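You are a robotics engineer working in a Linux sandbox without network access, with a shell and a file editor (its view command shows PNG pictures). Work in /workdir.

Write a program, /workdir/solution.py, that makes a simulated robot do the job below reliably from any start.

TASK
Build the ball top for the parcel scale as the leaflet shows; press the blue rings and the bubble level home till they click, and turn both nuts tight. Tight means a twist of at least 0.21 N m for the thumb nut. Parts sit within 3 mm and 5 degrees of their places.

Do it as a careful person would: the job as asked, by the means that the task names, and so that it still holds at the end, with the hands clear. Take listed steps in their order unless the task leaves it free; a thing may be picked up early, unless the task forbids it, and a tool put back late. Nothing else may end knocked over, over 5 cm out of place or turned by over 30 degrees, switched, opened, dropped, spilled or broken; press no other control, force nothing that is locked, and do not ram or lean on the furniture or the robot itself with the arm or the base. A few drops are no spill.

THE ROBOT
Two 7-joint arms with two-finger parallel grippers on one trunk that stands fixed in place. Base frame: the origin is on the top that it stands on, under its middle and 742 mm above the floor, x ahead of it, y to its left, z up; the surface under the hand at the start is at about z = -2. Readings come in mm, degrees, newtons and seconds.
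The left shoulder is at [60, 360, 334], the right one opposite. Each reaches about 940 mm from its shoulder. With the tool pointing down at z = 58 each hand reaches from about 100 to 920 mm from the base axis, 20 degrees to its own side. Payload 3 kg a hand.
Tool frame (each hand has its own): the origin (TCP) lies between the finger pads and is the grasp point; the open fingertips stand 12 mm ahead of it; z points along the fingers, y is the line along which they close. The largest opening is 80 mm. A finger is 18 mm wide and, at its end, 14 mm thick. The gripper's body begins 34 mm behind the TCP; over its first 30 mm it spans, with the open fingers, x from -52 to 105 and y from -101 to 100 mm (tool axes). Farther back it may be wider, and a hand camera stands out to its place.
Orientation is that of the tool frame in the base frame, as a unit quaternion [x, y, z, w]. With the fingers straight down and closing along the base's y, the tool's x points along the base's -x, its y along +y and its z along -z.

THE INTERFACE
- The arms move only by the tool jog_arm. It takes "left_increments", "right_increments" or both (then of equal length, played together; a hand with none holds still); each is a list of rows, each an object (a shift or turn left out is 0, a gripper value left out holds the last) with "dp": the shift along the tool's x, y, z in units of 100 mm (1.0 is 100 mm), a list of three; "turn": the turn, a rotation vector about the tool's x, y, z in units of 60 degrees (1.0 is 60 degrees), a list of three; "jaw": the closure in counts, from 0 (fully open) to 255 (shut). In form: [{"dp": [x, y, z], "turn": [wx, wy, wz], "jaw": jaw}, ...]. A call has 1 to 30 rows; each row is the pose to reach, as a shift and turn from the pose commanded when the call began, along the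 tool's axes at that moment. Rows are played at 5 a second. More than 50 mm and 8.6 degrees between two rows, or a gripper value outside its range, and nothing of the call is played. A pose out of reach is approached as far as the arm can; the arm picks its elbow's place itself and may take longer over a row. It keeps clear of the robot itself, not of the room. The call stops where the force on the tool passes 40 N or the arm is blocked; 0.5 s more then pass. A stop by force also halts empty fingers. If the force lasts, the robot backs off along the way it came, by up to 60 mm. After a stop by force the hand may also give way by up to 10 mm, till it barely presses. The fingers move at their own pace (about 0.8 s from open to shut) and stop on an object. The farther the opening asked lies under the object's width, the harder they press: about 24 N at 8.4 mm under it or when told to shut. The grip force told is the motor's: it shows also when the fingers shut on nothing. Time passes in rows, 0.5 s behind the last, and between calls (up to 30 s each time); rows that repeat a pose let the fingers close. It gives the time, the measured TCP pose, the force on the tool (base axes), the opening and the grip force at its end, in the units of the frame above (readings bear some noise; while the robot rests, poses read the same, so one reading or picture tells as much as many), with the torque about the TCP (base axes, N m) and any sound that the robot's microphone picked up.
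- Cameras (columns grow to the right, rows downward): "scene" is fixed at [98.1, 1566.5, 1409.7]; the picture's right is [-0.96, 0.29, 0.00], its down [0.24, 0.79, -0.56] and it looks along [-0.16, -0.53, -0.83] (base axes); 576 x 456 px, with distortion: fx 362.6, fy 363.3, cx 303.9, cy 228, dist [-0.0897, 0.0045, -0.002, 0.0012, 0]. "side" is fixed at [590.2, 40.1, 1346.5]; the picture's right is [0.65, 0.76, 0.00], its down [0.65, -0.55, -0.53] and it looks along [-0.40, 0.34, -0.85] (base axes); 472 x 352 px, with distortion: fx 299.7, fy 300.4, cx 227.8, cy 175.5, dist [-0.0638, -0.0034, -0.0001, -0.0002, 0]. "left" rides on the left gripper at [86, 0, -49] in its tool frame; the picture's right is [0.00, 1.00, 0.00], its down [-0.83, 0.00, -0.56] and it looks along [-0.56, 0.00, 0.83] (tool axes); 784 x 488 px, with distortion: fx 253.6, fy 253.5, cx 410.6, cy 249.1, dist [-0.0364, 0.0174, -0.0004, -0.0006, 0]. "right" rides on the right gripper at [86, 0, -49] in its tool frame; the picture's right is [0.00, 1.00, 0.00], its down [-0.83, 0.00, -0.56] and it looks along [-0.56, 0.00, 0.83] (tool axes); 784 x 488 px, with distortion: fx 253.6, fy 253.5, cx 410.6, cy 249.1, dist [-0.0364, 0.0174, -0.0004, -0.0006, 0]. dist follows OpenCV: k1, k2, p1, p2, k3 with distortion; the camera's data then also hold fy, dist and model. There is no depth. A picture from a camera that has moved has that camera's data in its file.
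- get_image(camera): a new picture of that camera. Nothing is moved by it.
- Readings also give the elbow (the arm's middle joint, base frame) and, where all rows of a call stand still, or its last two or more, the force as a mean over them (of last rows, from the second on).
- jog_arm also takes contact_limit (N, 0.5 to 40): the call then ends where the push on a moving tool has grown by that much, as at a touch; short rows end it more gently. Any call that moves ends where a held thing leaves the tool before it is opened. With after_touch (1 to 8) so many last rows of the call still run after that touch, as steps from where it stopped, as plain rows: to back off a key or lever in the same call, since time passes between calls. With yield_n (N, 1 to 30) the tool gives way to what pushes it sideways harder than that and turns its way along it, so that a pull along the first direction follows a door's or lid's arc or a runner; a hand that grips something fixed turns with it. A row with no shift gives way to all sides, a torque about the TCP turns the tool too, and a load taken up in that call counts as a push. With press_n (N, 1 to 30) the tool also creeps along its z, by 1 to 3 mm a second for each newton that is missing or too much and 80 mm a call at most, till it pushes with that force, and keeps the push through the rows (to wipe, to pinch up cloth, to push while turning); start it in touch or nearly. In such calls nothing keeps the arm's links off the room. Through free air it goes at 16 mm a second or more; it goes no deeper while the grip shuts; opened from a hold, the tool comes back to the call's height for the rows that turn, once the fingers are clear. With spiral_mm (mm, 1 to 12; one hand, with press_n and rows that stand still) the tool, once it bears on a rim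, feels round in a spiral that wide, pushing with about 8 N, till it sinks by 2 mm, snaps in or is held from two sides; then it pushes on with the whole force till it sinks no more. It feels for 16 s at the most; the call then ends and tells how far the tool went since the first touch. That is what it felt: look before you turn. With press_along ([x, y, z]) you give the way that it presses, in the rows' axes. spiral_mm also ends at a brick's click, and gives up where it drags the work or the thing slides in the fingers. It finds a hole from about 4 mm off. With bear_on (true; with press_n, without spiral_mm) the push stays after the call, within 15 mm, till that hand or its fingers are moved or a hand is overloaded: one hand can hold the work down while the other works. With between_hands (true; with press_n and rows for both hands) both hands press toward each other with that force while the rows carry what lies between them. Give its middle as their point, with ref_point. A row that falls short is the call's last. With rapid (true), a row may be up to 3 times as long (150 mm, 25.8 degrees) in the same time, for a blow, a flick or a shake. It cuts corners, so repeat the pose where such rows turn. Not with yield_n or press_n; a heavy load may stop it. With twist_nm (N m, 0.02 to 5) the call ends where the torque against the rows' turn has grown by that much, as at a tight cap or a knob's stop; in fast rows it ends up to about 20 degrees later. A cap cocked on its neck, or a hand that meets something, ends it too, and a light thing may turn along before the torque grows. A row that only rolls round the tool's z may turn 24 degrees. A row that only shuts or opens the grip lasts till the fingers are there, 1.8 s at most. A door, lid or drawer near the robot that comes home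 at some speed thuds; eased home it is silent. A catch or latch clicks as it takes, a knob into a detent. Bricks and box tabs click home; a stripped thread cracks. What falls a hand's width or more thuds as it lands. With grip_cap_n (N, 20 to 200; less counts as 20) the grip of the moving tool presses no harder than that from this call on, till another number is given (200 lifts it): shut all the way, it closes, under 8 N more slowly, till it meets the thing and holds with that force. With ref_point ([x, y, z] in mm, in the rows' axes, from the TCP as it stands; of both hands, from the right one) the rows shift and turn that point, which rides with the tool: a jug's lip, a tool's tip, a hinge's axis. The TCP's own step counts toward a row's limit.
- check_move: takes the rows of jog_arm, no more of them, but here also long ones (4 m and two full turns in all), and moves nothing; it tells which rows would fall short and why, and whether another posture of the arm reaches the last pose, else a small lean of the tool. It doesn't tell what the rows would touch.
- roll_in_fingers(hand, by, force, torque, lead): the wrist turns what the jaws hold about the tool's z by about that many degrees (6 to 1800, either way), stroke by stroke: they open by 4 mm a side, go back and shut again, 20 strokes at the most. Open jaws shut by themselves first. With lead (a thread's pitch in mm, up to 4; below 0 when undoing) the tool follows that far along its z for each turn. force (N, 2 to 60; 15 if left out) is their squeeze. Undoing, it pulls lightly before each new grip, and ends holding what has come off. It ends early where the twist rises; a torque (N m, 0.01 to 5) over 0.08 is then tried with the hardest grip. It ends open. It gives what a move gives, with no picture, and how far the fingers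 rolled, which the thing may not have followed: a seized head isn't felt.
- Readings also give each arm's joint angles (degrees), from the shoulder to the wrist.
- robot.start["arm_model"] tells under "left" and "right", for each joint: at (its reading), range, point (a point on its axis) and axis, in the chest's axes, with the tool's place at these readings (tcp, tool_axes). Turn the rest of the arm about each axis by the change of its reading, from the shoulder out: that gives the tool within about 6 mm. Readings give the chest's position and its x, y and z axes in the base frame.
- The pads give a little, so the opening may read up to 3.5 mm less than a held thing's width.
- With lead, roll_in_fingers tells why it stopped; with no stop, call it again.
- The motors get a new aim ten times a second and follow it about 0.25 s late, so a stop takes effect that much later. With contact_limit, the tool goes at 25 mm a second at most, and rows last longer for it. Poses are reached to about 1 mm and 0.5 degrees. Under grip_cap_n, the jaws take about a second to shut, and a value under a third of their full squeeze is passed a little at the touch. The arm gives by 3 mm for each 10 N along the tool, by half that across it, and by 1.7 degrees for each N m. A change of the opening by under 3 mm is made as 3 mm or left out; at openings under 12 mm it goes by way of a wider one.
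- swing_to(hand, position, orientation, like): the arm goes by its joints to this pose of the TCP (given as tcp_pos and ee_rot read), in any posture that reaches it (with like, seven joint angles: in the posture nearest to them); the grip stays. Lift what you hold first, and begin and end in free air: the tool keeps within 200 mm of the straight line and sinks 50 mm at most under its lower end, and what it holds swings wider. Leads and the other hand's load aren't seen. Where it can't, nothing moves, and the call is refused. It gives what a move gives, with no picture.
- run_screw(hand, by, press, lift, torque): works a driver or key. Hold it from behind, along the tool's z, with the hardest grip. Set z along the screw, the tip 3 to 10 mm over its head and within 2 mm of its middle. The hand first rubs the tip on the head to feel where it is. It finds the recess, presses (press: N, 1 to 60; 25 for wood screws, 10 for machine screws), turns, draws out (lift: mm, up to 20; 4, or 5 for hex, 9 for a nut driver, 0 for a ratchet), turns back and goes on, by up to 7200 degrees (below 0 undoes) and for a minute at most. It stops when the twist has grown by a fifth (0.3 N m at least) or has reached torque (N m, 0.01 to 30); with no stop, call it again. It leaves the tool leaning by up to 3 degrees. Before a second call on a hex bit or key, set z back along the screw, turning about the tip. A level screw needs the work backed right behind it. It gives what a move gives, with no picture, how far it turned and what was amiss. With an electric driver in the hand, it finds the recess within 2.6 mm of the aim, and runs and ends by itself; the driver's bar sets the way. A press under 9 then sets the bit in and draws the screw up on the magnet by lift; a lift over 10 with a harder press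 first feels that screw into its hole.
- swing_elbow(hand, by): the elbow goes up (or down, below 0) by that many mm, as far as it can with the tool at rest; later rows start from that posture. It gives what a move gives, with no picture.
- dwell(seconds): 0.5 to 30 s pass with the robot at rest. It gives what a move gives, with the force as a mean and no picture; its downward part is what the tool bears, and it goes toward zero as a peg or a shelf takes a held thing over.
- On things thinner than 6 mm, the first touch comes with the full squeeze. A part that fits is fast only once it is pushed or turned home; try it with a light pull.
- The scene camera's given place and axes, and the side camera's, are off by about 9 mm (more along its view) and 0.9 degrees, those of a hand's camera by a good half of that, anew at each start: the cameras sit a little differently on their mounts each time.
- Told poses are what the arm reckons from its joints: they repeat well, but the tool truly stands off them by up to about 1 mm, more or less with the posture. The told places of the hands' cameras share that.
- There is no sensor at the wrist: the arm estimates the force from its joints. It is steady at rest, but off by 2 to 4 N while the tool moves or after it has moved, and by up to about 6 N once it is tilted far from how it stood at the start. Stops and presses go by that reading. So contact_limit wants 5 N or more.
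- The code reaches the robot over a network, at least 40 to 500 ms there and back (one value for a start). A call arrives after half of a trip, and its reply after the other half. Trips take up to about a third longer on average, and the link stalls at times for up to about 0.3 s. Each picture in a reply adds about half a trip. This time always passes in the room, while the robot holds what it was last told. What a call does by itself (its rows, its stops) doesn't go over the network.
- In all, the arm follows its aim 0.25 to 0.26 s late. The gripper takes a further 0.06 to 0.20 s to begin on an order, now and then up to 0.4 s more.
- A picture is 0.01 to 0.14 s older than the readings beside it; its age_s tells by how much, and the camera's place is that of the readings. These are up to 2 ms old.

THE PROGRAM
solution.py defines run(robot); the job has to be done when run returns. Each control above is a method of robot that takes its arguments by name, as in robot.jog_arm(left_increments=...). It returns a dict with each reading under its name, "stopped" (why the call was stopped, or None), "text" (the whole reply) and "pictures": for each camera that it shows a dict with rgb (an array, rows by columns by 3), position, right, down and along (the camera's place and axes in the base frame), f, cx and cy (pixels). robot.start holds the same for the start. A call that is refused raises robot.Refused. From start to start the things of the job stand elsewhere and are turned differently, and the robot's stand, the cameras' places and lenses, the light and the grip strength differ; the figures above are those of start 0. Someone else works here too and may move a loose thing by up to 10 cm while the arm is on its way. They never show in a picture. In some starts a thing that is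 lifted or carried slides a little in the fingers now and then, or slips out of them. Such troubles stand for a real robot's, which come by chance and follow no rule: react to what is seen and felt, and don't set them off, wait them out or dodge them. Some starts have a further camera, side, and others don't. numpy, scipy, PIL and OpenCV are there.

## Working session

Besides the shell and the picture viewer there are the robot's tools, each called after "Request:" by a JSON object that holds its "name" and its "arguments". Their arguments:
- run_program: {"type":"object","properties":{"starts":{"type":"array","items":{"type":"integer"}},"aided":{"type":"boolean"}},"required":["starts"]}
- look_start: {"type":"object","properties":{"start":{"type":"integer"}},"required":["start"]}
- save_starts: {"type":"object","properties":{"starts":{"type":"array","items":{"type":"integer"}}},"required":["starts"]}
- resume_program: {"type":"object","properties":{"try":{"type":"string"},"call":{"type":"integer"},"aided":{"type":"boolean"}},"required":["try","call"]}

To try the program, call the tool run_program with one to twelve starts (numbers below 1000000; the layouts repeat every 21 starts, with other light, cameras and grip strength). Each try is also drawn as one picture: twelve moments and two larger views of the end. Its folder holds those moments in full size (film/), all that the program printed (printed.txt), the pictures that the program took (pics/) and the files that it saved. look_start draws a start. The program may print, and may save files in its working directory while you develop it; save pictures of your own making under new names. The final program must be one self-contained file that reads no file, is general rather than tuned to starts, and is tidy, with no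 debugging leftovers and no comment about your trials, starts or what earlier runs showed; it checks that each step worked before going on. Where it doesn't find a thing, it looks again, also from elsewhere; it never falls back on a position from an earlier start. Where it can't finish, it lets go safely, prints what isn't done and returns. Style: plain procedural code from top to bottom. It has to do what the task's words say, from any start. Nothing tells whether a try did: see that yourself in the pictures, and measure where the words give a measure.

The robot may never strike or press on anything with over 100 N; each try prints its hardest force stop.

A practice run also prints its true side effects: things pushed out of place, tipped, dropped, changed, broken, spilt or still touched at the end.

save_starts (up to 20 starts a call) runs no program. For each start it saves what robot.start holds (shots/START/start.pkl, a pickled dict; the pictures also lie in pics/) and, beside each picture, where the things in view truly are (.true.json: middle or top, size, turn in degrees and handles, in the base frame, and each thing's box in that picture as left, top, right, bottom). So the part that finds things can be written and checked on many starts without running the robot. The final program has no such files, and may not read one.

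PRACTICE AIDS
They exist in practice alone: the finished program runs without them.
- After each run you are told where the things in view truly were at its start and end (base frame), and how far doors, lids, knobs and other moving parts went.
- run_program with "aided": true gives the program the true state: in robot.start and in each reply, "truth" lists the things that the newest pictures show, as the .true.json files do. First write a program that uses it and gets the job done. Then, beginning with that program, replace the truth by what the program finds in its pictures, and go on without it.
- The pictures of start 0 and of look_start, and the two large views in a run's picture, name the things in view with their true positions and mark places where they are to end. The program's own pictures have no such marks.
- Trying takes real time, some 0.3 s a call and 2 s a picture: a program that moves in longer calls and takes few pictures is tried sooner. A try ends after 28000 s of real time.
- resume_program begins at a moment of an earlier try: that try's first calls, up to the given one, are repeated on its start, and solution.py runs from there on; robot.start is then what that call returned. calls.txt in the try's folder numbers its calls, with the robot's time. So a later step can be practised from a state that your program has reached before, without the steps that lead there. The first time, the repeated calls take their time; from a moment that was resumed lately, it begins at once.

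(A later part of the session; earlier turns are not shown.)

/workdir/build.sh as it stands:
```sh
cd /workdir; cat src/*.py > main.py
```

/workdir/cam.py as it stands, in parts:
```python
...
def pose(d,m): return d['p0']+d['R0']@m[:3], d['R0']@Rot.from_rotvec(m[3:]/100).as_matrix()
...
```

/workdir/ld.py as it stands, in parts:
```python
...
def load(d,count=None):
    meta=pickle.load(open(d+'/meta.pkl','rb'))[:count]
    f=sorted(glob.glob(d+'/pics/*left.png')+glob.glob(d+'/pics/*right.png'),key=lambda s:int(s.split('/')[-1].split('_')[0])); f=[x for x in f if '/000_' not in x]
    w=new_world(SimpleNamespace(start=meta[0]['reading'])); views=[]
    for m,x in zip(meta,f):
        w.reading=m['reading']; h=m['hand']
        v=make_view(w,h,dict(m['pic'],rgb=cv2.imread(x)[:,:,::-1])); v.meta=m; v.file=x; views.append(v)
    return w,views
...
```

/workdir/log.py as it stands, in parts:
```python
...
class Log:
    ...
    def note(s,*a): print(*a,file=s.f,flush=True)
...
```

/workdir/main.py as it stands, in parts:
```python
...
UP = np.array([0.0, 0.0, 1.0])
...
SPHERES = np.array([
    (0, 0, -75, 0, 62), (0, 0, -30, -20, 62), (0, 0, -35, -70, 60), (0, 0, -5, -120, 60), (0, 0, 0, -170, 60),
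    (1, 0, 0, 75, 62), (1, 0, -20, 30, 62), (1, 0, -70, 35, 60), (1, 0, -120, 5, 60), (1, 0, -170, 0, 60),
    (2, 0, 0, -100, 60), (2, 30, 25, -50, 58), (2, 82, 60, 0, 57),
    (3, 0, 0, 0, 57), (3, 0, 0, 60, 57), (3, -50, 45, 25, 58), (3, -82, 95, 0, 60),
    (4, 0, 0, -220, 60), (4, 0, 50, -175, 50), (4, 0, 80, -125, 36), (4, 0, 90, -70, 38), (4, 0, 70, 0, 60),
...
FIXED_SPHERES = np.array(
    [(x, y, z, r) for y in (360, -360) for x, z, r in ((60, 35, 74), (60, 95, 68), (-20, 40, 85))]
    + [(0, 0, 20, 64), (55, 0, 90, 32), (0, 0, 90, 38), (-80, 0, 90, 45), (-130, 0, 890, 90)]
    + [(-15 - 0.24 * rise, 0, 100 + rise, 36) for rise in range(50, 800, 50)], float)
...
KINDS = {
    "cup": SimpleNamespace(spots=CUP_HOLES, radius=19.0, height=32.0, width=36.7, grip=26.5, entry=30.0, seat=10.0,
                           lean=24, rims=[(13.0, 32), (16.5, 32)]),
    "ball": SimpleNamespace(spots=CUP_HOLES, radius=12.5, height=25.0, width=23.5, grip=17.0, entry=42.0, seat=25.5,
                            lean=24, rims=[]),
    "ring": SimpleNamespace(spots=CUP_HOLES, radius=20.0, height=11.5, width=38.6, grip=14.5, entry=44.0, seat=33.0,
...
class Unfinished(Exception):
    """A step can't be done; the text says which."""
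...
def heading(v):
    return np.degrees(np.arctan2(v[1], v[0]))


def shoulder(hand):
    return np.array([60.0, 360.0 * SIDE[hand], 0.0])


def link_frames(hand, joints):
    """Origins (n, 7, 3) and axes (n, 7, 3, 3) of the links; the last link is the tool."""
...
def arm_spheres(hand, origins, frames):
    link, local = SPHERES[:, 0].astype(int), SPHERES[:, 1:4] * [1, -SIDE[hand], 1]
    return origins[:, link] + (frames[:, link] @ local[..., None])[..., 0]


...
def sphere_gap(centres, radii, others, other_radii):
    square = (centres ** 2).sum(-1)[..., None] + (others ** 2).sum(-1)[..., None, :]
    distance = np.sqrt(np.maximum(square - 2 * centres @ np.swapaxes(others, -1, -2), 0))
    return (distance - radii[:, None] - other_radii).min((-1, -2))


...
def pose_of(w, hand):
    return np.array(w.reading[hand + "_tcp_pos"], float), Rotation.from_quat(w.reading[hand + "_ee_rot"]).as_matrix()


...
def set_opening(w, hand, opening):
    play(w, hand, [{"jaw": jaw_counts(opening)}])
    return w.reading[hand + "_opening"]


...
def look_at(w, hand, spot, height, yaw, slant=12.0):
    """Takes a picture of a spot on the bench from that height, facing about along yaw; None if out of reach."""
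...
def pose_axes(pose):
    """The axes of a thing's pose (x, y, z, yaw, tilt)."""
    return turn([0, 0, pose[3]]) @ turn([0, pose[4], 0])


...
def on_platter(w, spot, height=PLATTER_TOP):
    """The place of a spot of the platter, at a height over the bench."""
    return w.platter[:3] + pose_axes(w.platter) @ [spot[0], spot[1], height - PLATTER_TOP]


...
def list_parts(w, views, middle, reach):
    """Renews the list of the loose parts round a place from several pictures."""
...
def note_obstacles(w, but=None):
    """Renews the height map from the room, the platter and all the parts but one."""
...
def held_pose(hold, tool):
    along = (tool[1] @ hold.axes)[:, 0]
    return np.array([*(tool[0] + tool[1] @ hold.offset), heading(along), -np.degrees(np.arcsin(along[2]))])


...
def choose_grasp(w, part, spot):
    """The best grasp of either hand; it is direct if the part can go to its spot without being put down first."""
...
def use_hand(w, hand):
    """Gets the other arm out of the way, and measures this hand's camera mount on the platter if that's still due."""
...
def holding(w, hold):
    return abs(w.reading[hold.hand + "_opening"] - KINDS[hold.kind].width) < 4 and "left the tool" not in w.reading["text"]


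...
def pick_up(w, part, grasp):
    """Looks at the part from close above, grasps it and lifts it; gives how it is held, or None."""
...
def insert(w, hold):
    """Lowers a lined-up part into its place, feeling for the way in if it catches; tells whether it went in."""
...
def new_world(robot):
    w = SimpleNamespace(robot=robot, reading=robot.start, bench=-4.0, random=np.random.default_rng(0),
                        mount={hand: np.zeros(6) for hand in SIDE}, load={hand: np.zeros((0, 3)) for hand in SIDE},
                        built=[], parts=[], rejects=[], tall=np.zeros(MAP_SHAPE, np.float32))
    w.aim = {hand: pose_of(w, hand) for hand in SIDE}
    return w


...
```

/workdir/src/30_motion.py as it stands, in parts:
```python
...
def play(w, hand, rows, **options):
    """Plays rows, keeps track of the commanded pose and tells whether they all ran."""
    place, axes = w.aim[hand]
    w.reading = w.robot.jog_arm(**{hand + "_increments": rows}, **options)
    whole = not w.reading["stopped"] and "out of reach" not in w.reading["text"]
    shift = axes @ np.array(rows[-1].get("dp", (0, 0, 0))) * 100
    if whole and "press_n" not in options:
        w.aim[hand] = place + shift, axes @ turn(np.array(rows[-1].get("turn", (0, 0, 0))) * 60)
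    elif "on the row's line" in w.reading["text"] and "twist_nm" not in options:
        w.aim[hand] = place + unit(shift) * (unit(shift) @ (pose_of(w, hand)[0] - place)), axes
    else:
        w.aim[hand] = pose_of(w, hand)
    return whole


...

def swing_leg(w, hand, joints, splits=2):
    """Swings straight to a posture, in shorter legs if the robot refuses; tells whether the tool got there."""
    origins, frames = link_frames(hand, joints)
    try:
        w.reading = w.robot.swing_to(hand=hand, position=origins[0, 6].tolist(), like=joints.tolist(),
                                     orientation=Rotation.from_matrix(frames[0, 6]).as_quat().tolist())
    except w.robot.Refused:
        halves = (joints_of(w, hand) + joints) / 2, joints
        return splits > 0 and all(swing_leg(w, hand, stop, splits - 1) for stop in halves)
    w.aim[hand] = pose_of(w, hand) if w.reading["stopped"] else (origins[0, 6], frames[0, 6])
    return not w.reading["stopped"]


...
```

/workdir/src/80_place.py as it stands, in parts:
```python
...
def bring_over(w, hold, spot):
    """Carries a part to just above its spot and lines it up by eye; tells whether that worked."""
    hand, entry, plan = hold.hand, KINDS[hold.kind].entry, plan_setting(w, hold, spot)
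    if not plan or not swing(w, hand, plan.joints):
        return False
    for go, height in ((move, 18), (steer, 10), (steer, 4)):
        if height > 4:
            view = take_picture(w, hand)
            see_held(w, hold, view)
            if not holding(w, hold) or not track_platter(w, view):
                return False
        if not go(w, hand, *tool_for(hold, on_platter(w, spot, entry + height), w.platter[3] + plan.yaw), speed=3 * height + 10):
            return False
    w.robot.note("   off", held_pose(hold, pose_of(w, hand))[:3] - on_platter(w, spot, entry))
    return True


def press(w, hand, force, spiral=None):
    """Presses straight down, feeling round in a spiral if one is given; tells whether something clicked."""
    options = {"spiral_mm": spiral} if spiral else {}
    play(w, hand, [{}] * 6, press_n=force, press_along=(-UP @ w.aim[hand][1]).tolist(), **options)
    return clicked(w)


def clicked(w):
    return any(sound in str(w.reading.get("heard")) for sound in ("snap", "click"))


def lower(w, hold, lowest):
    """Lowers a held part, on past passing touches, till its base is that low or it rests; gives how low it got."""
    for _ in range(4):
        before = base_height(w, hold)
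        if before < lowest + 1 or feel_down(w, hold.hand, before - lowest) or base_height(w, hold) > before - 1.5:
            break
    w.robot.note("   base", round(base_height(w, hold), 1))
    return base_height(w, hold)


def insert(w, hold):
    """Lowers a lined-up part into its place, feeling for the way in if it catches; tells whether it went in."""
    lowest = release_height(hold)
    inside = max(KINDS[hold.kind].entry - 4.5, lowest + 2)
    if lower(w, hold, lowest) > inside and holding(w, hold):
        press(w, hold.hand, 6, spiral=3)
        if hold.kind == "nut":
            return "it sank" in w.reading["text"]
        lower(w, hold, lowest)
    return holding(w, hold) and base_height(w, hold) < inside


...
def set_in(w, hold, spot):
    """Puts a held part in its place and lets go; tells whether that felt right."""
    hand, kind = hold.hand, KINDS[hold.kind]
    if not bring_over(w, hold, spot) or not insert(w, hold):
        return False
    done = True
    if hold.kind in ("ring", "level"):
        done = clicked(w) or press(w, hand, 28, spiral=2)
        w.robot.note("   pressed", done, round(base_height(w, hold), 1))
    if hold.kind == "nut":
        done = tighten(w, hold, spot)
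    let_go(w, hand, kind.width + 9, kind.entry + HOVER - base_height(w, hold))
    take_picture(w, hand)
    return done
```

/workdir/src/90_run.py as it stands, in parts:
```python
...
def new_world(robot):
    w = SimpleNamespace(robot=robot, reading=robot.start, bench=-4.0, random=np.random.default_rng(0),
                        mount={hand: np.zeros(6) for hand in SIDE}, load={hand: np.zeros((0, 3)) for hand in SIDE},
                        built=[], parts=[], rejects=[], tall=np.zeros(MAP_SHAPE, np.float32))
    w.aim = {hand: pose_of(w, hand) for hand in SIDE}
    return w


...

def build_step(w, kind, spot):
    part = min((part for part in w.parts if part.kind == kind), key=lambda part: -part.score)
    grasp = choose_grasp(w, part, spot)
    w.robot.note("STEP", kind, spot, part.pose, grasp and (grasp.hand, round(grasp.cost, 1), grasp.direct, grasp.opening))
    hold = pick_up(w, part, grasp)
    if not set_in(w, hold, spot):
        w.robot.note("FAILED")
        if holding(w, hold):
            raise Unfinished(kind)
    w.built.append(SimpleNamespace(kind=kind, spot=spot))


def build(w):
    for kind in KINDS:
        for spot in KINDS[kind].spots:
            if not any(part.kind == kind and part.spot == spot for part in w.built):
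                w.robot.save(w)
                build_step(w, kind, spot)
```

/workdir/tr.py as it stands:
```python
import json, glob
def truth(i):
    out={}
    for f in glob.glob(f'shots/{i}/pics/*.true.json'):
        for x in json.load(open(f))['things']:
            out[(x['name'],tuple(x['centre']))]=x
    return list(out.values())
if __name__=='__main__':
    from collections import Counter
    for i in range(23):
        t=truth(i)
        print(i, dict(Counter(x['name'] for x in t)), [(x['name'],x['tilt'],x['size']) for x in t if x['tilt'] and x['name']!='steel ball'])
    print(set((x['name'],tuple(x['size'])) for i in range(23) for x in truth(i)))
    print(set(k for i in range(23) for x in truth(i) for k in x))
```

```bash
cd /workdir && cat > lg.sh <<'E'
#!/bin/sh
# lg.sh run [from-pattern]: compact log
sed -n "/${2:-STEP}/,\$p" runs/$1/log.txt | grep -v "^saved" | sed -e 's/ q \[[^]]*\]//' -e 's/np.float64//' -e 's/  */ /g' -e 's/stopped in row \([0-9]*\) ([a-z]* hand):/STOP\1/' -e 's/F changed by as much.*/touch/' -e 's/(the readings are.*//' -e 's/the left tool went since the first touch/went/' -e 's/jog_a //' -e 's/\[ /[/g' -e 's/ \]/]/g'| cut -c1-190
E
chmod +x lg.sh; ./lg.sh 016_start1; grep -n " q " runs/016_start1/log.txt | tail -12 | sed 's/.* q / /' | cut -c1-60
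```

```text
STEP cup (0, -8) [204.9 680.1 -6.1 0. -0.] ('left', (0.4), True, 50.0)
1 204s/4 l [409. 439.8 101.2] F [1 0 -1] Mz 0.03 op 50.1 
2 206s/5 swing l [204.7 680.3 100.1] F [-1 2 0] Mz 0.05 op 50.1 dq 5
3 pic 0 left
 seen again cup 0.88 0.84 0.89 [0.1 -2. -0.1]
4 208s/7 l [205.1 678. 50.2] F [-1 -1 1] Mz 0.23 op 50.1 
5 209s/8 l [205.3 678.2 43.5] F [0 0 0] Mz 0.15 op 50.1 
6 212s/9 l conta=6 [205.4 678. 20.3] F [1 0 1] Mz 0.17 op 50.1 
7 214s/10 l [205.5 678. 20.4] F [1 0 1] Mz 0.19 op 36.1 
8 216s/13 l [204.6 678.1 100.] F [0 0 -2] Mz -0.16 op 36.1 
9 218s/16 swing l [397.6 523.5 100.5] F [2 0 0] Mz 0.15 op 36.1 dq 16
10 pic 1 left
 held cup 0.71 0.87 [1.2 -0. -1.2] [0. 0.]
 platter 0.96 [0.2 -0.8 -0. -0.]
11 220s/19 l [396.9 522.6 67.9] F [1 0 -2] Mz 0.21 op 36.1 
12 pic 2 left
 held cup 0.67 0.86 [0.5 -0. -0.5] [0. 0.3]
 platter 0.93 [0.1 -0.2 0.2 -0.]
13 222s/21 l [396.9 522.6 61.] F [0 0 0] Mz 0.09 op 36.1 
14 224s/23 l [397.9 521.8 54.] F [1 0 -1] Mz 0.13 op 36.1 
 off [0.7 -0.5 3.6]
15 225s/25 l conta=6 [397.4 521.9 49.1] F [-1 0 0] Mz 0.07 op 36.1 STOP4 touch
16 227s/27 l conta=6 [397.2 522.2 48.7] F [0 0 0] Mz 0.01 op 36.1 STOP3 touch
 base 28.3
17 230s/33 l press=6 spira=3 [395.7 521.6 35.4] F [-2 1 1] Mz 0.09 op 36.1 went: [-1.3, -0.6, -13.4] STOP6 it sank and bears again, or is held from two sides; cp is now the measured one
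 base 15.0
18 232s/36 l [395.8 521.5 35.4] F [-1 1 0] Mz 0.08 op 46.2 
19 234s/37 l [395.3 520.9 100.4] F [0 0 0] Mz -0.13 op 46.2 
20 pic 3 left
STEP cup (-80, -52) [259.4 491.8 -6.1 0. -0.] ('left', (3.1), True, 50.0)
21 238s/41 l [395.6 521.1 100.2] F [0 0 0] Mz -0.08 op 50.1 
22 243s/44 swing l [259.8 491.9 100.2] F [1 -1 -2] Mz -0.06 op 50.1 dq 1
23 pic 4 left
 seen again cup 0.76 0.78 0.79 [-0. -0.1 -0.]
24 245s/46 l [260.1 491.4 50.7] F [1 0 1] Mz 0.14 op 50.1 
25 246s/47 l [259.2 491.9 43.6] F [0 0 2] Mz 0.12 op 50.1 
26 249s/48 l conta=6 [259.3 491.8 20.1] F [1 -1 0] Mz 0.33 op 50.1 
27 251s/49 l [259.3 491.9 20.2] F [0 0 0] Mz 0.11 op 37.0 
28 253s/51 l [259.3 491.7 99.4] F [1 -1 0] Mz -0.09 op 0.0 STOP5 the held thing left the tool; cp is now the measured one
29 255s/52 l [259.3 491.7 99.4] F [1 -1 0] Mz -0.08 op 49.8 
30 256s/53 l [258.9 491.9 100.4] F [0 0 0] Mz 0.0 op 49.8 
 [-36  16   6 158 -15   6  34]  the left tool went since the
 [-36  16   6 158 -15   6  34] 
 [-42   1  16 161  -1  18  24] 
 [-42   1  16 161  -1  18  24] 
 [  75  -25  -94  161  122  -30 -165] dq 1
 [ 104  -20 -121  164  107  -18 -146] 
 [ 110  -20 -126  165  101  -16 -139] 
 [ 109  -26 -129  170   71  -22 -113] 
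 [ 109  -26 -129  170   71  -22 -113] 
 [  78  -21  -97  160  129  -27 -172]  stopped in row 5 (lef
 [  78  -20  -97  160  129  -27 -172] 
 [  77  -21  -97  160  129  -27 -172] 
```

```bash
cd /workdir && ls runs/016_start1 runs/016_start1/film runs/016_start1/pics | head -60; tail -3 runs/016_start1/log.txt | cut -c1-400; cat runs/016_start1/printed.txt | head
```

```text
runs/016_start1:
calls.txt
film
film.png
log.txt
meta.pkl
pics
printed.txt
solution.py
state0.z
state20.z

runs/016_start1/film:
00_0s.png
01_13s.png
02_33s.png
03_55s.png
04_72s.png
05_84s.png
06_130s.png
07_147s.png
08_183s.png
09_206s.png
10_243s.png
11_256s.png

runs/016_start1/pics:
127_left.json
127_left.png
131_left.json
131_left.png
139_left.json
139_left.png
141_left.json
141_left.png
150_left.json
150_left.png
154_left.json
154_left.png
28 253s/51 jog_a l [259.3 491.7  99.4] F [ 1 -1  0] Mz -0.09 op 0.0 q [  78  -21  -97  160  129  -27 -172]  stopped in row 5 (left hand): the held thing left the tool; cp is now the measured one
29 255s/52 jog_a l [259.3 491.7  99.4] F [ 1 -1  0] Mz -0.08 op 49.8 q [  78  -20  -97  160  129  -27 -172] 
30 256s/53 jog_a l [258.9 491.9 100.4] F [0 0 0] Mz 0.0 op 49.8 q [  77  -21  -97  160  129  -27 -172] 
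Traceback (most recent call last):
  File "solution.py", line 8, in run
    build(w)
    ~~~~~^^^
  File "/workdir/main.py", line 1348, in build
    build_step(w, kind, spot)
```

View /workdir/runs/016_start1/film.png

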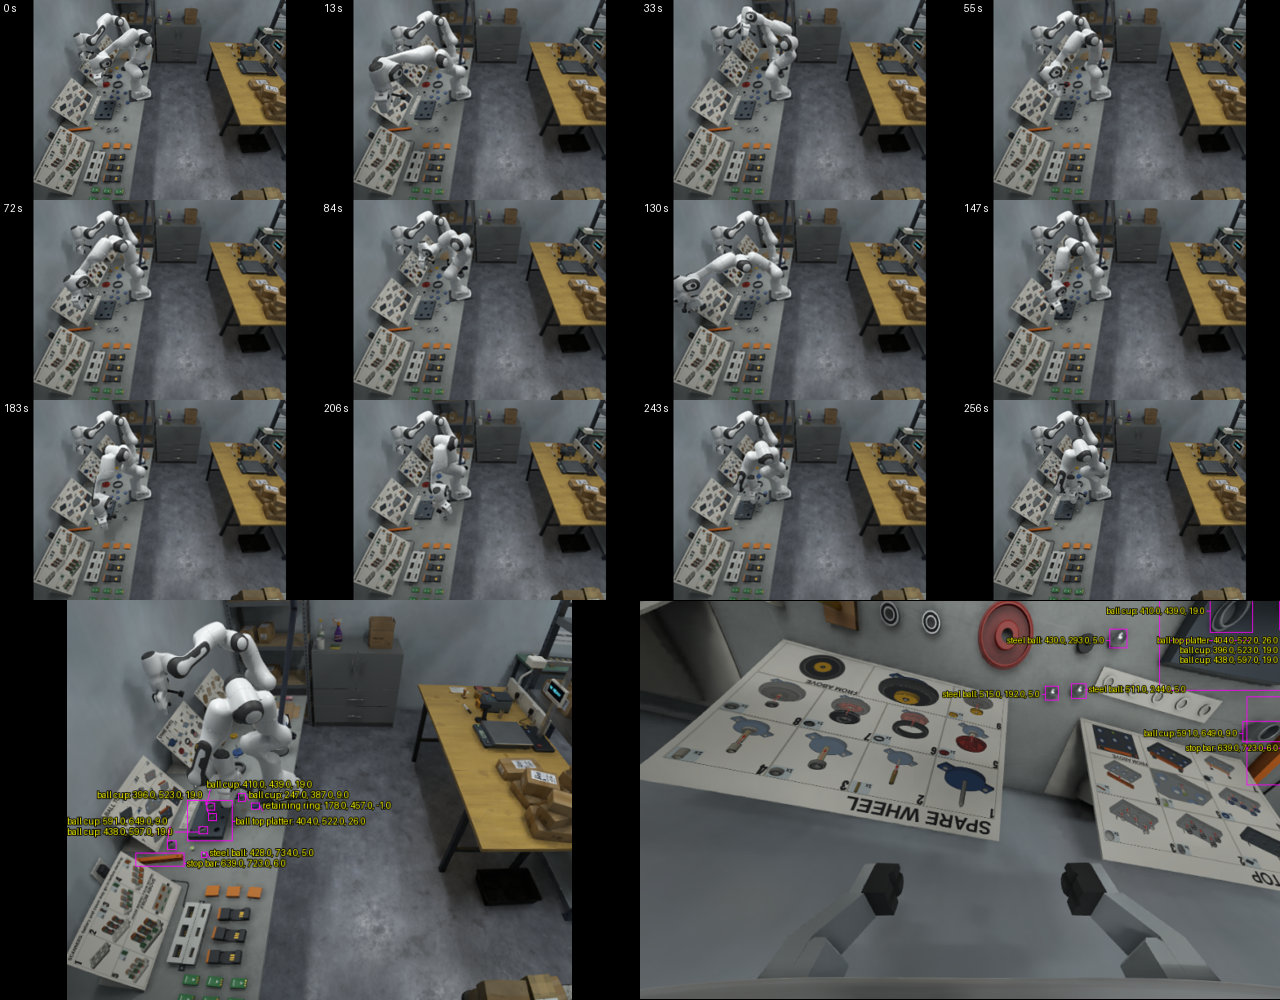

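```bash
cd /workdir && cp solution.py sol_dev.py && cat > solution.py <<'E'
import sys,os; sys.path.insert(0,'/workdir')
from main import *
from log import Log,restore
def run(robot):
    robot=Log(robot); w=new_world(robot)
    r=robot.get_image(camera='left')
    print([t for t in r['truth'] if 'cup' in t['name']])
    r=robot._r.get_image(camera='scene')
    print([(t['centre'],t['tilt']) for t in r['truth'] if 'cup' in t['name']])
E
tail -3 runs/016_start1/calls.txt
```

```text
133 253.0 s jog_arm
134 255.3 s jog_arm
135 256.3 s jog_arm
```

Request:
{"name": "resume_program", "arguments": {"try": "016_start1", "call": 135, "aided": true}}

```text
start 1: the program ran to its end; ended at 257 s after 2 calls; force stops 0; side effects: none; picture: runs/017_start1/film.png
truly, at the start (base frame, mm): ball top platter middle [404.0, 522.0, 26.0], turned -101.0 degrees; ball cup middle [260.0, 491.0, 9.0], turned -15.0 degrees; steel ball middle [428.0, 734.0, 5.0], turned 107.0 degrees; ball cup middle [206.0, 679.0, 9.0], turned 63.0 degrees; steel ball middle [430.0, 293.0, 5.0], turned -121.0 degrees; ball cup middle [292.0, 789.0, 9.0], turned 128.0 degrees; steel ball middle [283.0, 561.0, 5.0], turned 81.0 degrees; ball cup middle [361.0, 785.0, 9.0], turned 97.0 degrees; steel ball middle [515.0, 192.0, 5.0], turned 163.0 degrees; ball cup middle [591.0, 649.0, 9.0], turned -136.0 degrees; steel ball middle [511.0, 244.0, 5.0], turned 163.0 degrees; stop bar middle [639.0, 723.0, 6.0], turned 176.0 degrees; retaining ring middle [279.0, 363.0, -1.0], turned 88.0 degrees; retaining ring middle [283.0, 262.0, -1.0], turned -3.0 degrees; retaining ring middle [354.0, 327.0, -1.0], turned 60.0 degrees; retaining ring middle [178.0, 457.0, -1.0],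 turned 115.0 degrees
truly, at the end (base frame, mm): ball top platter middle [404.0, 522.0, 26.0], turned -101.0 degrees; ball cup middle [266.0, 504.0, 9.0], turned -18.0 degrees; steel ball middle [428.0, 734.0, 5.0], turned 107.0 degrees; ball cup middle [396.0, 523.0, 19.0], turned 63.0 degrees; steel ball middle [430.0, 293.0, 5.0], turned -121.0 degrees; ball cup middle [438.0, 597.0, 19.0], turned 164.0 degrees; steel ball middle [283.0, 562.0, 5.0], turned 81.0 degrees; ball cup middle [410.0, 439.0, 19.0], turned 36.0 degrees; steel ball middle [515.0, 192.0, 5.0], turned 163.0 degrees; ball cup middle [591.0, 649.0, 9.0], turned -136.0 degrees; steel ball middle [511.0, 244.0, 5.0], turned 163.0 degrees; stop bar middle [639.0, 723.0, 6.0], turned 176.0 degrees; retaining ring middle [279.0, 363.0, -1.0], turned 88.0 degrees; retaining ring middle [283.0, 262.0, -1.0], turned -3.0 degrees; retaining ring middle [354.0, 327.0, -1.0], turned 60.0 degrees; retaining ring middle [178.0, 457.0, -1.0], turned 115.0 degrees
[{'name': 'ball cup', 'centre': [266.0, 504.0, 9.0], 'size': [38.0, 38.0, 32.0], 'yaw': -18.0, 'tilt': 0, 'foot_top_z': [-7.0, 25.0]}, {'name': 'ball cup', 'centre': [396.0, 523.0, 19.0], 'size': [38.0, 38.0, 32.0], 'yaw': 63.0, 'tilt': 0, 'foot_top_z': [3.0, 35.0]}, {'name': 'ball cup', 'centre': [438.0, 597.0, 19.0], 'size': [38.0, 38.0, 32.0], 'yaw': 164.0, 'tilt': 0, 'foot_top_z': [3.0, 35.0]}, {'name': 'ball cup', 'centre': [410.0, 439.0, 19.0], 'size': [38.0, 38.0, 32.0], 'yaw': 36.0, 'tilt': 0, 'foot_top_z': [3.0, 35.0]}, {'name': 'ball cup', 'centre': [591.0, 649.0, 9.0], 'size': [38.0, 38.0, 32.0], 'yaw': -136.0, 'tilt': 0, 'foot_top_z': [-7.0, 25.0]}]
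[([266.0, 504.0, 9.0], 0), ([396.0, 523.0, 19.0], 0), ([438.0, 597.0, 19.0], 0), ([410.0, 439.0, 19.0], 0), ([591.0, 649.0, 9.0], 0)]
```

```bash
cd /workdir && cp sol_dev.py solution.py && python - <<'E'
s=open('src/90_run.py').read()
old=s[s.index("def build_step"):s.index("def build(w)")]
s=s.replace(old,'''def look_about(w, middle, reach=200.0):
    """Finds the platter and the loose parts round a place anew, after something has moved or fallen."""
    hand, views = w.main, []
    use_hand(w, hand)
    set_opening(w, hand, 80)
    bearing = heading(middle[:3] - shoulder(hand))
    for yaw, slant in ((-70, 22), (-25, 26), (0, 4), (25, 26), (70, 22)):
        views.append(look_at(w, hand, middle, 290, bearing + yaw, slant))
    views = list(filter(None, views))
    if views:
        list_parts(w, views, middle, reach)
        note_obstacles(w)
    w.robot.note("   looked about", len(views), [(p.kind, *p.pose[:2].round().tolist(), round(float(p.score), 2)) for p in w.parts if np.abs(p.pose[:2] - middle[:2]).max() < reach])


def choose_part(w, kind, spot):
    """The loose part of a kind that is easiest to get, with its grasp; None if there is none."""
    best = None
    for part in sorted((part for part in w.parts if part.kind == kind), key=lambda part: -part.score):
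        grasp = None if best and best.cost < 5 else choose_grasp(w, part, spot)
        if grasp and not (best and best.cost < grasp.cost):
            best, grasp.part = grasp, part
    return best


def build_step(w, kind, spot):
    for _ in range(4):
        grasp = choose_part(w, kind, spot)
        if not grasp:
            raise Unfinished(kind)
        w.robot.note("STEP", kind, spot, grasp.part.pose[:3], grasp.hand, round(grasp.cost, 1), grasp.direct, grasp.opening, "pitch", round(np.degrees(np.arcsin(grasp.axes[2, 0]))))
        hold = pick_up(w, grasp.part, grasp)
        if hold and set_in(w, hold, spot):
            w.built.append(SimpleNamespace(kind=kind, spot=spot))
            return
        w.robot.note("FAILED")
        if hold and (holding(w, hold) or not len(w.load[hold.hand])):
            raise Unfinished(kind)
        w.load[grasp.hand] = np.zeros((0, 3))
        look_about(w, pose_of(w, grasp.hand)[0])
    raise Unfinished(kind)


''')
open('src/90_run.py','w').write(s)
s=open('src/80_place.py').read()
s=s.replace('''    w.robot.note("   off", held_pose(hold, pose_of(w, hand))[:3] - on_platter(w, spot, entry))
''','''    w.robot.note("   off", (held_pose(hold, pose_of(w, hand))[:3] - on_platter(w, spot, entry)) @ pose_axes(held_pose(hold, pose_of(w, hand))))
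''')
s=s.replace('''    if hold.kind == "nut":
        done = tighten''','''    w.robot.note("   in", (held_pose(hold, pose_of(w, hand))[:3] - on_platter(w, spot, 0)) @ pose_axes(held_pose(hold, pose_of(w, hand))))
    if hold.kind == "nut":
        done = tighten''')
open('src/80_place.py','w').write(s)
E
sh build.sh; echo /workdir/runs/016_start1/state20.z > resume.txt
```

```text
(no output)
```

Request:
{"name": "resume_program", "arguments": {"try": "016_start1", "call": 135, "aided": true}}

```text
start 1: the program crashed; ended at 539 s after 168 calls; force stops 0; side effects: none; picture: runs/018_start1/film.png
truly, at the start (base frame, mm): ball top platter middle [404.0, 522.0, 26.0], turned -101.0 degrees; ball cup middle [260.0, 491.0, 9.0], turned -15.0 degrees; steel ball middle [428.0, 734.0, 5.0], turned 107.0 degrees; ball cup middle [206.0, 679.0, 9.0], turned 63.0 degrees; steel ball middle [430.0, 293.0, 5.0], turned -121.0 degrees; ball cup middle [292.0, 789.0, 9.0], turned 128.0 degrees; steel ball middle [283.0, 561.0, 5.0], turned 81.0 degrees; ball cup middle [361.0, 785.0, 9.0], turned 97.0 degrees; steel ball middle [515.0, 192.0, 5.0], turned 163.0 degrees; ball cup middle [591.0, 649.0, 9.0], turned -136.0 degrees; steel ball middle [511.0, 244.0, 5.0], turned 163.0 degrees; stop bar middle [639.0, 723.0, 6.0], turned 176.0 degrees; retaining ring middle [279.0, 363.0, -1.0], turned 88.0 degrees; retaining ring middle [283.0, 262.0, -1.0], turned -3.0 degrees; retaining ring middle [354.0, 327.0, -1.0], turned 60.0 degrees; retaining ring middle [178.0, 457.0, -1.0], turned 115.0 degrees
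truly, at the end (base frame, mm): ball top platter middle [404.0, 522.0, 26.0], turned -101.0 degrees; ball cup middle [368.0, 609.0, 19.0], turned 102.0 degrees; steel ball middle [410.0, 439.0, 31.0], turned 16.0 degrees; ball cup middle [396.0, 523.0, 19.0], turned 63.0 degrees; steel ball middle [439.0, 596.0, 31.0], turned 28.0 degrees; ball cup middle [439.0, 596.0, 19.0], turned 172.0 degrees; steel ball middle [396.0, 523.0, 31.0], turned -119.0 degrees; ball cup middle [410.0, 439.0, 19.0], turned 36.0 degrees; steel ball middle [339.0, 452.0, 31.0], turned -48.0 degrees; ball cup middle [339.0, 453.0, 19.0], turned 144.0 degrees; steel ball middle [368.0, 609.0, 31.0], turned 13.0 degrees; stop bar middle [639.0, 723.0, 6.0], turned 176.0 degrees; retaining ring middle [279.0, 363.0, -1.0], turned 88.0 degrees; retaining ring middle [283.0, 262.0, -1.0], turned -3.0 degrees; retaining ring middle [439.0, 596.0, 33.0], turned 53.0 degrees; retaining ring middle [178.0, 457.0, -1.0], turned 115.0 degrees
Traceback (most recent call last):
  File "solution.py", line 8, in run
    build(w)
    ~~~~~^^^
  File "/workdir/main.py", line 1380, in build
    build_step(w, kind, spot)
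    ~~~~~~~~~~^^^^^^^^^^^^^^^
  File "/workdir/main.py", line 1369, in build_step
    raise Unfinished(kind)
main.Unfinished: ring
```

```bash
cd /workdir && ./lg.sh 018_start1 | grep -E "^ |STEP|STOP|FAIL|REFUS|heard|reach" | head -120; ./lg.sh 018_start1 | tail -9
```

```text
STEP cup (-80, -52) [259.4 491.8 -6.1] left 2.5 True 50.0 pitch 0
 seen again cup 0.44 0.11 0.37 [5.1 7.6 -0.]
9 swing_to left REFUSED it found no way there; nothing moved [368.4 609.3 100.3] [-39. 4.2 0. 156.6 0.1 19.5 60.3]
10 swing_to left REFUSED it found no way there; nothing moved [404.8 641.8 192.5] [19.6 -8.8 -49.2 157.6 63.9 -4.3 -55.9]
12 swing_to left REFUSED it found no way there; nothing moved [404.8 641.8 192.5] [19.6 -8.8 -49.2 157.6 63.9 -4.3 -55.9]
13 swing_to left REFUSED it found no way there; nothing moved [368.4 609.3 100.3] [-39. 4.2 0. 156.6 0.1 19.5 60.3]
14 swing_to left REFUSED it found no way there; nothing moved [416. 643.9 188.1] [5.4 -5.6 -37.3 157. 48.9 1.6 -27.9]
 held cup 0.76 0.81 [-0. 0. -1.2] [0. -0.1]
 platter 0.91 [0.3 -0.1 -0.3 0.]
 held cup 0.8 0.86 [0.4 0.1 -0.7] [0. -0.2]
 platter 0.9 [0.1 -0.1 0.2 0.]
 off [0.4 -0. 4.4]
 base 17.2
 in [0.1 0.1 17.2]
STEP cup (80, -52) [590.6 649.6 -6.6] left 4.4 True 50.0 pitch 0
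 seen again cup 0.9 0.86 0.87 [0.1 -0.6 -0.]
 held cup 0.72 0.81 [0.4 0.2 -0.3] [0. 0.1]
 platter 0.94 [-1. 1.3 -0.6 0.]
 held cup 0.75 0.79 [0. -0. -0.] [-0. -0.]
 platter 0.93 [0.4 0.1 0.2 -0.]
 off [-0.7 0.2 4.8]
 base 16.9
 in [-0.4 0.5 16.9]
STEP ball (-80, 20) [428.4 293.1 -6.1] left 4.9 True 37.0 pitch 0
 seen again ball 0.98 0.55 0.9 [2.6 -0.3 -0.]
 platter 0.82 [-0.1 -0.7 0.1 0.1]
 platter 0.78 [-0. -0.2 0.1 -0.]
 off [0.8 0.3 3.5]
 base 38.7
 in [0.3 -0. 38.7]
STEP ball (80, 20) [425.3 733.8 -6.1] left 4.2 True 37.0 pitch 0
 seen again ball 0.98 0.34 0.8 [2.6 -0.4 -0.]
 platter 0.9 [0.1 0.5 -0.3 -0.1]
 platter 0.81 [0. 0.3 0.2 0.]
 off [0. -0.3 4.3]
 base 38.7
 in [-0. -0.3 38.7]
STEP ball (0, -8) [281.1 562.1 -6.1] left 3.4 True 37.0 pitch 0
 seen again ball 0.98 0.41 0.8 [2.9 -0.5 -0.]
90 swing_to left REFUSED it found no way there; nothing moved [396.6 523.2 102.5] [-25.9 1. -0. 160.8 -0. 18.2 -176.9]
91 swing_to left REFUSED it found no way there; nothing moved [389.1 618.1 85.8] [-60.4 13.7 32.5 154.3 64.1 -6.4 -146.3]
 platter 0.86 [1. -0.1 0.2 0.]
 platter 0.79 [0.2 -0.4 -0.1 0.]
 off [0.9 -0.5 3.2]
 base 39.6
 in [0.1 -0.4 39.6]
STEP ball (-80, -52) [508.8 245.2 -6.1] left 2.0 True 37.0 pitch 0
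 seen again ball 0.98 0.43 0.7 [2.8 -0.7 -0.]
 platter 0.86 [-0.7 -0.5 0.1 0.]
 platter 0.87 [-0.1 -0.4 0.1 0.]
 off [-0.4 -0.6 4.2]
 base 39.4
 in [-0.4 -0.6 39.4]
STEP ball (80, -52) [513. 193. -6.1] left 4.5 True 37.0 pitch 0
 seen again ball 0.98 0.51 0.9 [2.2 -1.5 -0.]
130 swing_to left REFUSED it found no way there; nothing moved [339.1 451.8 102.5] [29.4 18.7 -57. 146.5 -144.2 -27.5 -9.6]
132 swing_to left REFUSED it found no way there; nothing moved [339.1 451.8 102.5] [29.4 18.7 -57. 146.5 -144.2 -27.5 -9.6]
133 swing_to left REFUSED it found no way there; nothing moved [471.7 379.1 95.6] [30.3 18.2 -45.6 144.8 -106.7 -14.5 16.9]
134 swing_to left REFUSED it found no way there; nothing moved [339.1 451.8 102.5] [29.4 18.7 -57. 146.5 -144.2 -27.5 -9.6]
135 swing_to left REFUSED it found no way there; nothing moved [471.7 379.1 95.6] [30.3 18.2 -45.6 144.8 -106.7 -14.5 16.9]
 platter 0.88 [-0.5 1.8 -0.3 -0.]
 platter 0.87 [0.2 -0.4 -0.1 -0.]
 off [-0.2 -0.3 3.5]
 base 39.2
 in [-0. 0.1 39.2]
STEP ring (-80, 20) [353.8 327.4 -6.1] left 5.9 True 52.0 pitch 0
 seen again ring 0.82 0.8 0.87 [-0.4 -1.6 -0.1]
 held ring 0.5 0.7 [1.2 -0.2 -1.5] [-0. -0.1]
 platter 0.91 [0.2 -1.2 0.2 0.]
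 held ring 0.57 0.75 [0.3 0.2 -1.] [-0. 0.]
 platter 0.93 [-0.3 -0.3 0.1 -0.]
 off [0. -0.1 4.2]
163 516s/216 l conta=6 [439.1 595.2 43.8] F [0 1 0] Mz 0.19 op 38.4 STOP7 touch
164 518s/219 l conta=6 [439.3 595.2 43.8] F [0 1 0] Mz 0.25 op 38.4 STOP1 touch
 base 35.1
 pressed False 34.2
 in [-0.2 -0.8 34.2]
FAILED
164 518s/219 l conta=6 [439.3 595.2 43.8] F [0 1 0] Mz 0.25 op 38.4 STOP1 touch
 base 35.1
165 535s/265 l press=28 spira=2 [439.3 594. 42.9] F [1 2 9] Mz -0.07 op 38.1 went: [-0.2, -1.3, -0.5]
 pressed False 34.2
 in [-0.2 -0.8 34.2]
166 537s/268 l [439.1 594. 43.] F [0 -1 0] Mz -0.06 op 48.2 
167 538s/269 l [437.3 592.6 98.8] F [0 1 -1] Mz -0.17 op 48.2 
168 pic 31 left
FAILED
```

```bash
cd /workdir && cat > t11.py <<'E'
from ld import *
import re
for d in sys.argv[1:]:
    q={}
    for l in open(d+'/log.txt'):
        if 'REFUSED' in l:
            h=l.split()[2]; g=np.array(re.findall(r'\[([^]]*)\]',l)[1].split(),float); ok=False
        elif ' q [' in l:
            h={'l':'left','r':'right'}[l.split()[3]]; g=np.array(re.search(r' q \[([^]]*)\]',l)[1].split(),float); ok=True
        else: continue
        if 'swing' in l and h in q:
            J=np.linspace(q[h],g,40); o,f=link_frames(h,J); c=arm_spheres(h,o,f); r=SPHERES[:,4]
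            gs=[sphere_gap(c[:,20:],r[20:],c[:,:10],r[:10]),sphere_gap(c[:,25:],r[25:],c[:,10:19],r[10:19]),sphere_gap(c[:,10:],r[10:],FIXED_SPHERES[:,:3],FIXED_SPHERES[:,3]),sphere_gap(c[:,26:],r[26:],c[:,19:21],r[19:21])]
            if not ok or min(q[h][5],g[5])<5: print(l.split()[0],'ok ' if ok else 'REF',q[h].round().astype(int),g.round().astype(int),[int(x.min()) for x in gs],'z',o[[0,-1],6,2].round(),o[:,6,2].min().round(),'tilt',np.degrees(np.arccos(-f[:,6,2,2]))[[0,20,-1]].round())
        if ok: q[h]=g
E
python t11.py runs/018_start1 runs/015_start2
```

```text
2 ok  [  77  -21  -96  160  129  -27 -172] [  75  -24  -95  161  124  -30 -167] [54, 127, 88, 87] z [100. 100.] 100.0 tilt [0. 1. 1.]
9 REF [  78  -22  -98  159  128  -28 -172] [-39   4   0 157   0  20  60] [61, 130, 94, 86] z [100. 100.] 100.0 tilt [ 0. 30.  0.]
10 REF [  78  -22  -98  159  128  -28 -172] [ 20  -9 -49 158  64  -4 -56] [61, 130, 94, 86] z [100. 193.] 100.0 tilt [ 0. 24. 30.]
11 ok  [  78  -22  -98  159  128  -28 -172] [  50  -15  -75  157   98  -16 -116] [61, 130, 94, 86] z [100. 155.] 100.0 tilt [ 0. 14. 24.]
12 REF [  50  -15  -75  157   98  -16 -116] [ 20  -9 -49 158  64  -4 -56] [99, 146, 196, 93] z [155. 193.] 155.0 tilt [24. 30. 30.]
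13 REF [  50  -15  -75  157   98  -16 -116] [-39   4   0 157   0  20  60] [99, 146, 196, 92] z [155. 100.] 100.0 tilt [24. 26.  0.]
14 REF [  50  -15  -75  157   98  -16 -116] [  5  -6 -37 157  49   2 -28] [99, 146, 196, 92] z [155. 188.] 155.0 tilt [24. 31. 27.]
15 ok  [  50  -15  -75  157   98  -16 -116] [ 29 -11 -57 157  74  -8 -73] [99, 146, 196, 96] z [155. 192.] 155.0 tilt [24. 29. 31.]
16 ok  [ 29 -11 -57 157  74  -8 -73] [  5  -5 -37 157  49   2 -28] [133, 156, 244, 92] z [192. 184.] 184.0 tilt [31. 30. 26.]
17 ok  [  5  -5 -37 157  49   2 -28] [-37   4  -2 157   0  19  60] [154, 166, 234, 96] z [184. 100.] 100.0 tilt [26. 14.  0.]
83 ok  [-13  -1   0 164   1  18 -64] [ -95   26   64  148  129  -30 -116] [116, 127, 115, 99] z [100.  89.] 75.0 tilt [ 1. 16.  0.]
90 REF [ -95   26   65  148  128  -31 -116] [ -26    1    0  161    0   18 -177] [117, 125, 117, 108] z [ 92. 102.] 78.0 tilt [ 1. 17.  0.]
91 REF [ -95   26   65  148  128  -31 -116] [ -60   14   32  154   64   -6 -146] [117, 125, 117, 108] z [92. 86.] 78.0 tilt [ 1. 14. 17.]
92 ok  [ -95   26   65  148  128  -31 -116] [ -76   20   48  151   97  -18 -132] [117, 125, 117, 108] z [92. 75.] 75.0 tilt [ 1.  8. 13.]
93 ok  [ -76   20   48  151   97  -18 -132] [ -62   14   34  154   64   -7 -146] [168, 143, 201, 116] z [75. 87.] 75.0 tilt [13. 16. 17.]
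94 ok  [ -62   14   34  154   64   -7 -146] [ -29    1    3  161    0   18 -177] [160, 157, 226, 115] z [ 87. 102.] 87.0 tilt [17. 12.  0.]
130 REF [ 32  16 -10 140   7  24  95] [  29   19  -57  146 -144  -28  -10] [115, 130, 165, 81] z [ 93. 103.] 93.0 tilt [ 0. 24.  0.]
131 ok  [ 32  16 -10 140   7  24  95] [ 31  18 -34 143 -69  -2  44] [155, 162, 235, 105] z [ 93. 104.] 93.0 tilt [ 0. 18. 24.]
132 REF [ 31  18 -34 143 -69  -2  44] [  29   19  -57  146 -144  -28  -10] [115, 130, 165, 81] z [104. 103.] 94.0 tilt [24. 17.  0.]
133 REF [ 31  18 -34 143 -69  -2  44] [  30   18  -46  145 -107  -14   17] [116, 148, 218, 102] z [104.  95.] 95.0 tilt [24. 22. 18.]
134 REF [ 31  18 -34 143 -69  -2  44] [  29   19  -57  146 -144  -28  -10] [115, 130, 165, 81] z [104. 103.] 94.0 tilt [24. 17.  0.]
135 REF [ 31  18 -34 143 -69  -2  44] [  30   18  -46  145 -107  -14   17] [116, 148, 218, 102] z [104.  95.] 95.0 tilt [24. 22. 18.]
136 ok  [ 31  18 -34 143 -69  -2  44] [ 29  18 -39 144 -86  -8  29] [130, 156, 229, 114] z [104. 100.] 100.0 tilt [24. 23. 22.]
137 ok  [ 29  18 -39 144 -86  -8  29] [  31   18  -46  145 -106  -15   17] [114, 147, 219, 102] z [100.  97.] 97.0 tilt [22. 20. 18.]
138 ok  [  31   18  -46  145 -106  -15   17] [  29   19  -57  146 -144  -28   -9] [114, 130, 167, 81] z [ 97. 104.] 96.0 tilt [18. 10.  0.]
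149 ok  [  30   19  -58  147 -144  -27  -10] [-11 -21  14 155 -24  19   6] [102, 131, 163, 81] z [101. 301.] 100.0 tilt [ 1. 31. 31.]
68 ok  [  34   19  -69  108   50   40 -130] [  77  -27 -100  157  122  -32 -150] [79, 124, 104, 93] z [401.  99.] 99.0 tilt [35. 48.  0.]
75 REF [  82  -20 -107  154  134  -27 -163] [  2  -9 -26 153  30   1 -52] [87, 131, 108, 91] z [101. 264.] 101.0 tilt [ 0. 34. 35.]
```

```bash
cd /workdir && sed -i 's/^            if not ok or min.*/            from scipy.spatial.transform import Slerp\n            R=Rotation.from_matrix(f[:,6]); S=Slerp([0,1],R[[0,-1]])(np.linspace(0,1,40)).as_matrix(); ang=lambda a,b:np.degrees(np.arccos(np.clip((a*b).sum(-1),-1,1))); gt=f[:,6,2]\n            if not ok or (op<45 and min(q[h][5],g[5])<25): print(l.split()[0],"ok " if ok else "REF",np.abs(g-q[h]).round().astype(int),"slerp z %.1f grav %.1f"%(ang(S[:,:,2],f[:,6,:,2]).max(),ang(S[:,2],gt).max()),"from start %.1f end %.1f"%(ang(gt,gt[0]).max(),ang(gt[-1],gt[0])),"astray %.0f"%np.linalg.norm(o[:,6]-np.linspace(o[0,6],o[-1,6],40),axis=1).max())/; s/^        if ok: q\[h\]=g/        if ok: q[h]=g; op=float(re.search(r" op (\\S+)",l)[1])/' t11.py && python t11.py runs/018_start1 runs/015_start2
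```

```text
9 REF [117  26  98   2 128  48 232] slerp z 30.5 grav 30.5 from start 30.3 end 0.5 astray 155
10 REF [ 58  13  49   1  64  24 116] slerp z 10.6 grav 9.9 from start 30.5 end 30.2 astray 37
11 ok  [28  7 23  2 30 12 56] slerp z 2.6 grav 2.5 from start 24.1 end 24.1 astray 9
12 REF [30  6 26  1 34 12 60] slerp z 2.8 grav 2.7 from start 15.6 end 15.6 astray 12
13 REF [ 89  19  75   0  98  36 176] slerp z 17.1 grav 16.6 from start 25.0 end 23.9 astray 91
14 REF [45  9 38  0 49 18 88] slerp z 5.7 grav 5.7 from start 20.4 end 20.4 astray 27
15 ok  [21  4 18  0 24  8 43] slerp z 1.4 grav 1.3 from start 12.8 end 12.8 astray 6
16 ok  [24  6 20  0 25 10 45] slerp z 1.6 grav 1.6 from start 12.8 end 12.8 astray 9
17 ok  [42  9 35  0 49 17 88] slerp z 4.2 grav 3.9 from start 26.0 end 26.0 astray 15
47 ok  [96 46 88  8 76 27 58] slerp z 7.2 grav 7.1 from start 6.9 end 1.0 astray 82
54 ok  [39  6  3 12  1  7 96] slerp z 0.2 grav 0.2 from start 1.1 end 1.1 astray 30
65 ok  [16 10  2 15  0  4  2] slerp z 0.1 grav 0.1 from start 1.0 end 1.0 astray 6
72 ok  [26 21  6 31  0  9 58] slerp z 0.5 grav 0.5 from start 0.9 end 0.9 astray 32
83 ok  [ 82  27  64  16 128  48  52] slerp z 16.5 grav 16.5 from start 16.5 end 0.7 astray 99
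90 REF [ 69  25  65  13 128  49  61] slerp z 17.2 grav 16.7 from start 16.5 end 0.5 astray 91
91 REF [35 12 32  6 64 25 30] slerp z 3.9 grav 3.9 from start 16.4 end 16.3 astray 33
92 ok  [19  6 17  3 31 13 16] slerp z 1.0 grav 1.0 from start 12.4 end 12.4 astray 9
93 ok  [14  6 14  3 33 11 14] slerp z 0.8 grav 0.8 from start 8.7 end 8.7 astray 8
94 ok  [33 13 31  7 64 25 31] slerp z 2.4 grav 2.4 from start 17.3 end 17.3 astray 24
105 ok  [42 13  3 17  1  5 71] slerp z 0.4 grav 0.4 from start 0.8 end 0.8 astray 29
112 ok  [ 45  10   8  12   1   2 156] slerp z 0.4 grav 0.5 from start 0.5 end 0.2 astray 49
123 ok  [61 12  2 16  5  4 47] slerp z 0.1 grav 0.1 from start 0.3 end 0.3 astray 61
130 REF [  3   3  47   6 151  52 105] slerp z 23.7 grav 24.3 from start 24.3 end 0.5 astray 124
131 ok  [ 1  2 24  3 76 26 51] slerp z 5.9 grav 6.1 from start 24.3 end 24.3 astray 34
132 REF [ 2  1 23  4 75 26 54] slerp z 5.5 grav 5.8 from start 23.9 end 23.9 astray 29
133 REF [ 1  0 12  2 38 12 27] slerp z 1.2 grav 1.2 from start 16.2 end 16.2 astray 8
134 REF [ 2  1 23  4 75 26 54] slerp z 5.5 grav 5.8 from start 23.9 end 23.9 astray 29
135 REF [ 1  0 12  2 38 12 27] slerp z 1.2 grav 1.2 from start 16.2 end 16.2 astray 8
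136 ok  [ 2  0  5  1 17  6 15] slerp z 0.2 grav 0.2 from start 8.5 end 8.5 astray 2
137 ok  [ 2  0  7  1 20  7 12] slerp z 0.3 grav 0.3 from start 8.1 end 8.1 astray 2
138 ok  [ 2  1 11  1 38 13 26] slerp z 1.5 grav 1.6 from start 17.4 end 17.4 astray 8
157 ok  [30 57 93 20 82 25  3] slerp z 11.3 grav 11.3 from start 11.4 end 0.5 astray 146
75 REF [ 80  11  82   1 104  28 111] slerp z 16.5 grav 16.2 from start 38.1 end 34.4 astray 84
```

```bash
cd /workdir && python - <<'E'
s=open('src/30_motion.py').read()
s=s.replace("splits=2","splits=3")
s=s.replace('''    whole = not w.reading["stopped"] and''','''    w.clicked |= any(sound in str(w.reading.get("heard")) for sound in ("snap", "click"))
    whole = not w.reading["stopped"] and''')
open('src/30_motion.py','w').write(s)
s=open('src/90_run.py').read()
s=s.replace("built=[], parts=[]","clicked=False, built=[], parts=[]")
open('src/90_run.py','w').write(s)
s=open('src/80_place.py').read()
old=s[s.index("def press("):s.index("def lower(")]
s=s.replace(old,'''def press(w, hand, force, **options):
    play(w, hand, [{}] * 8, press_n=force, press_along=(-UP @ w.aim[hand][1]).tolist(), **options)


''')
s=s.replace("press(w, hold.hand, 6, spiral=3)","press(w, hold.hand, 6, spiral_mm=3)")
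s=s.replace('''        done = clicked(w) or press(w, hand, 28, spiral=2)
''','''        if not w.clicked:
            press(w, hand, 28)
        done = w.clicked
''')
s=s.replace('''    hand, kind = hold.hand, KINDS[hold.kind]
    if not bring_over''','''    hand, kind, w.clicked = hold.hand, KINDS[hold.kind], False
    if not bring_over''')
open('src/80_place.py','w').write(s)
E
sh build.sh; ls runs/018_start1/*.z; echo /workdir/runs/018_start1/state147.z > resume.txt
```

```text
runs/018_start1/state0.z
runs/018_start1/state103.z
runs/018_start1/state121.z
runs/018_start1/state147.z
runs/018_start1/state26.z
runs/018_start1/state45.z
runs/018_start1/state63.z
runs/018_start1/state81.z
```

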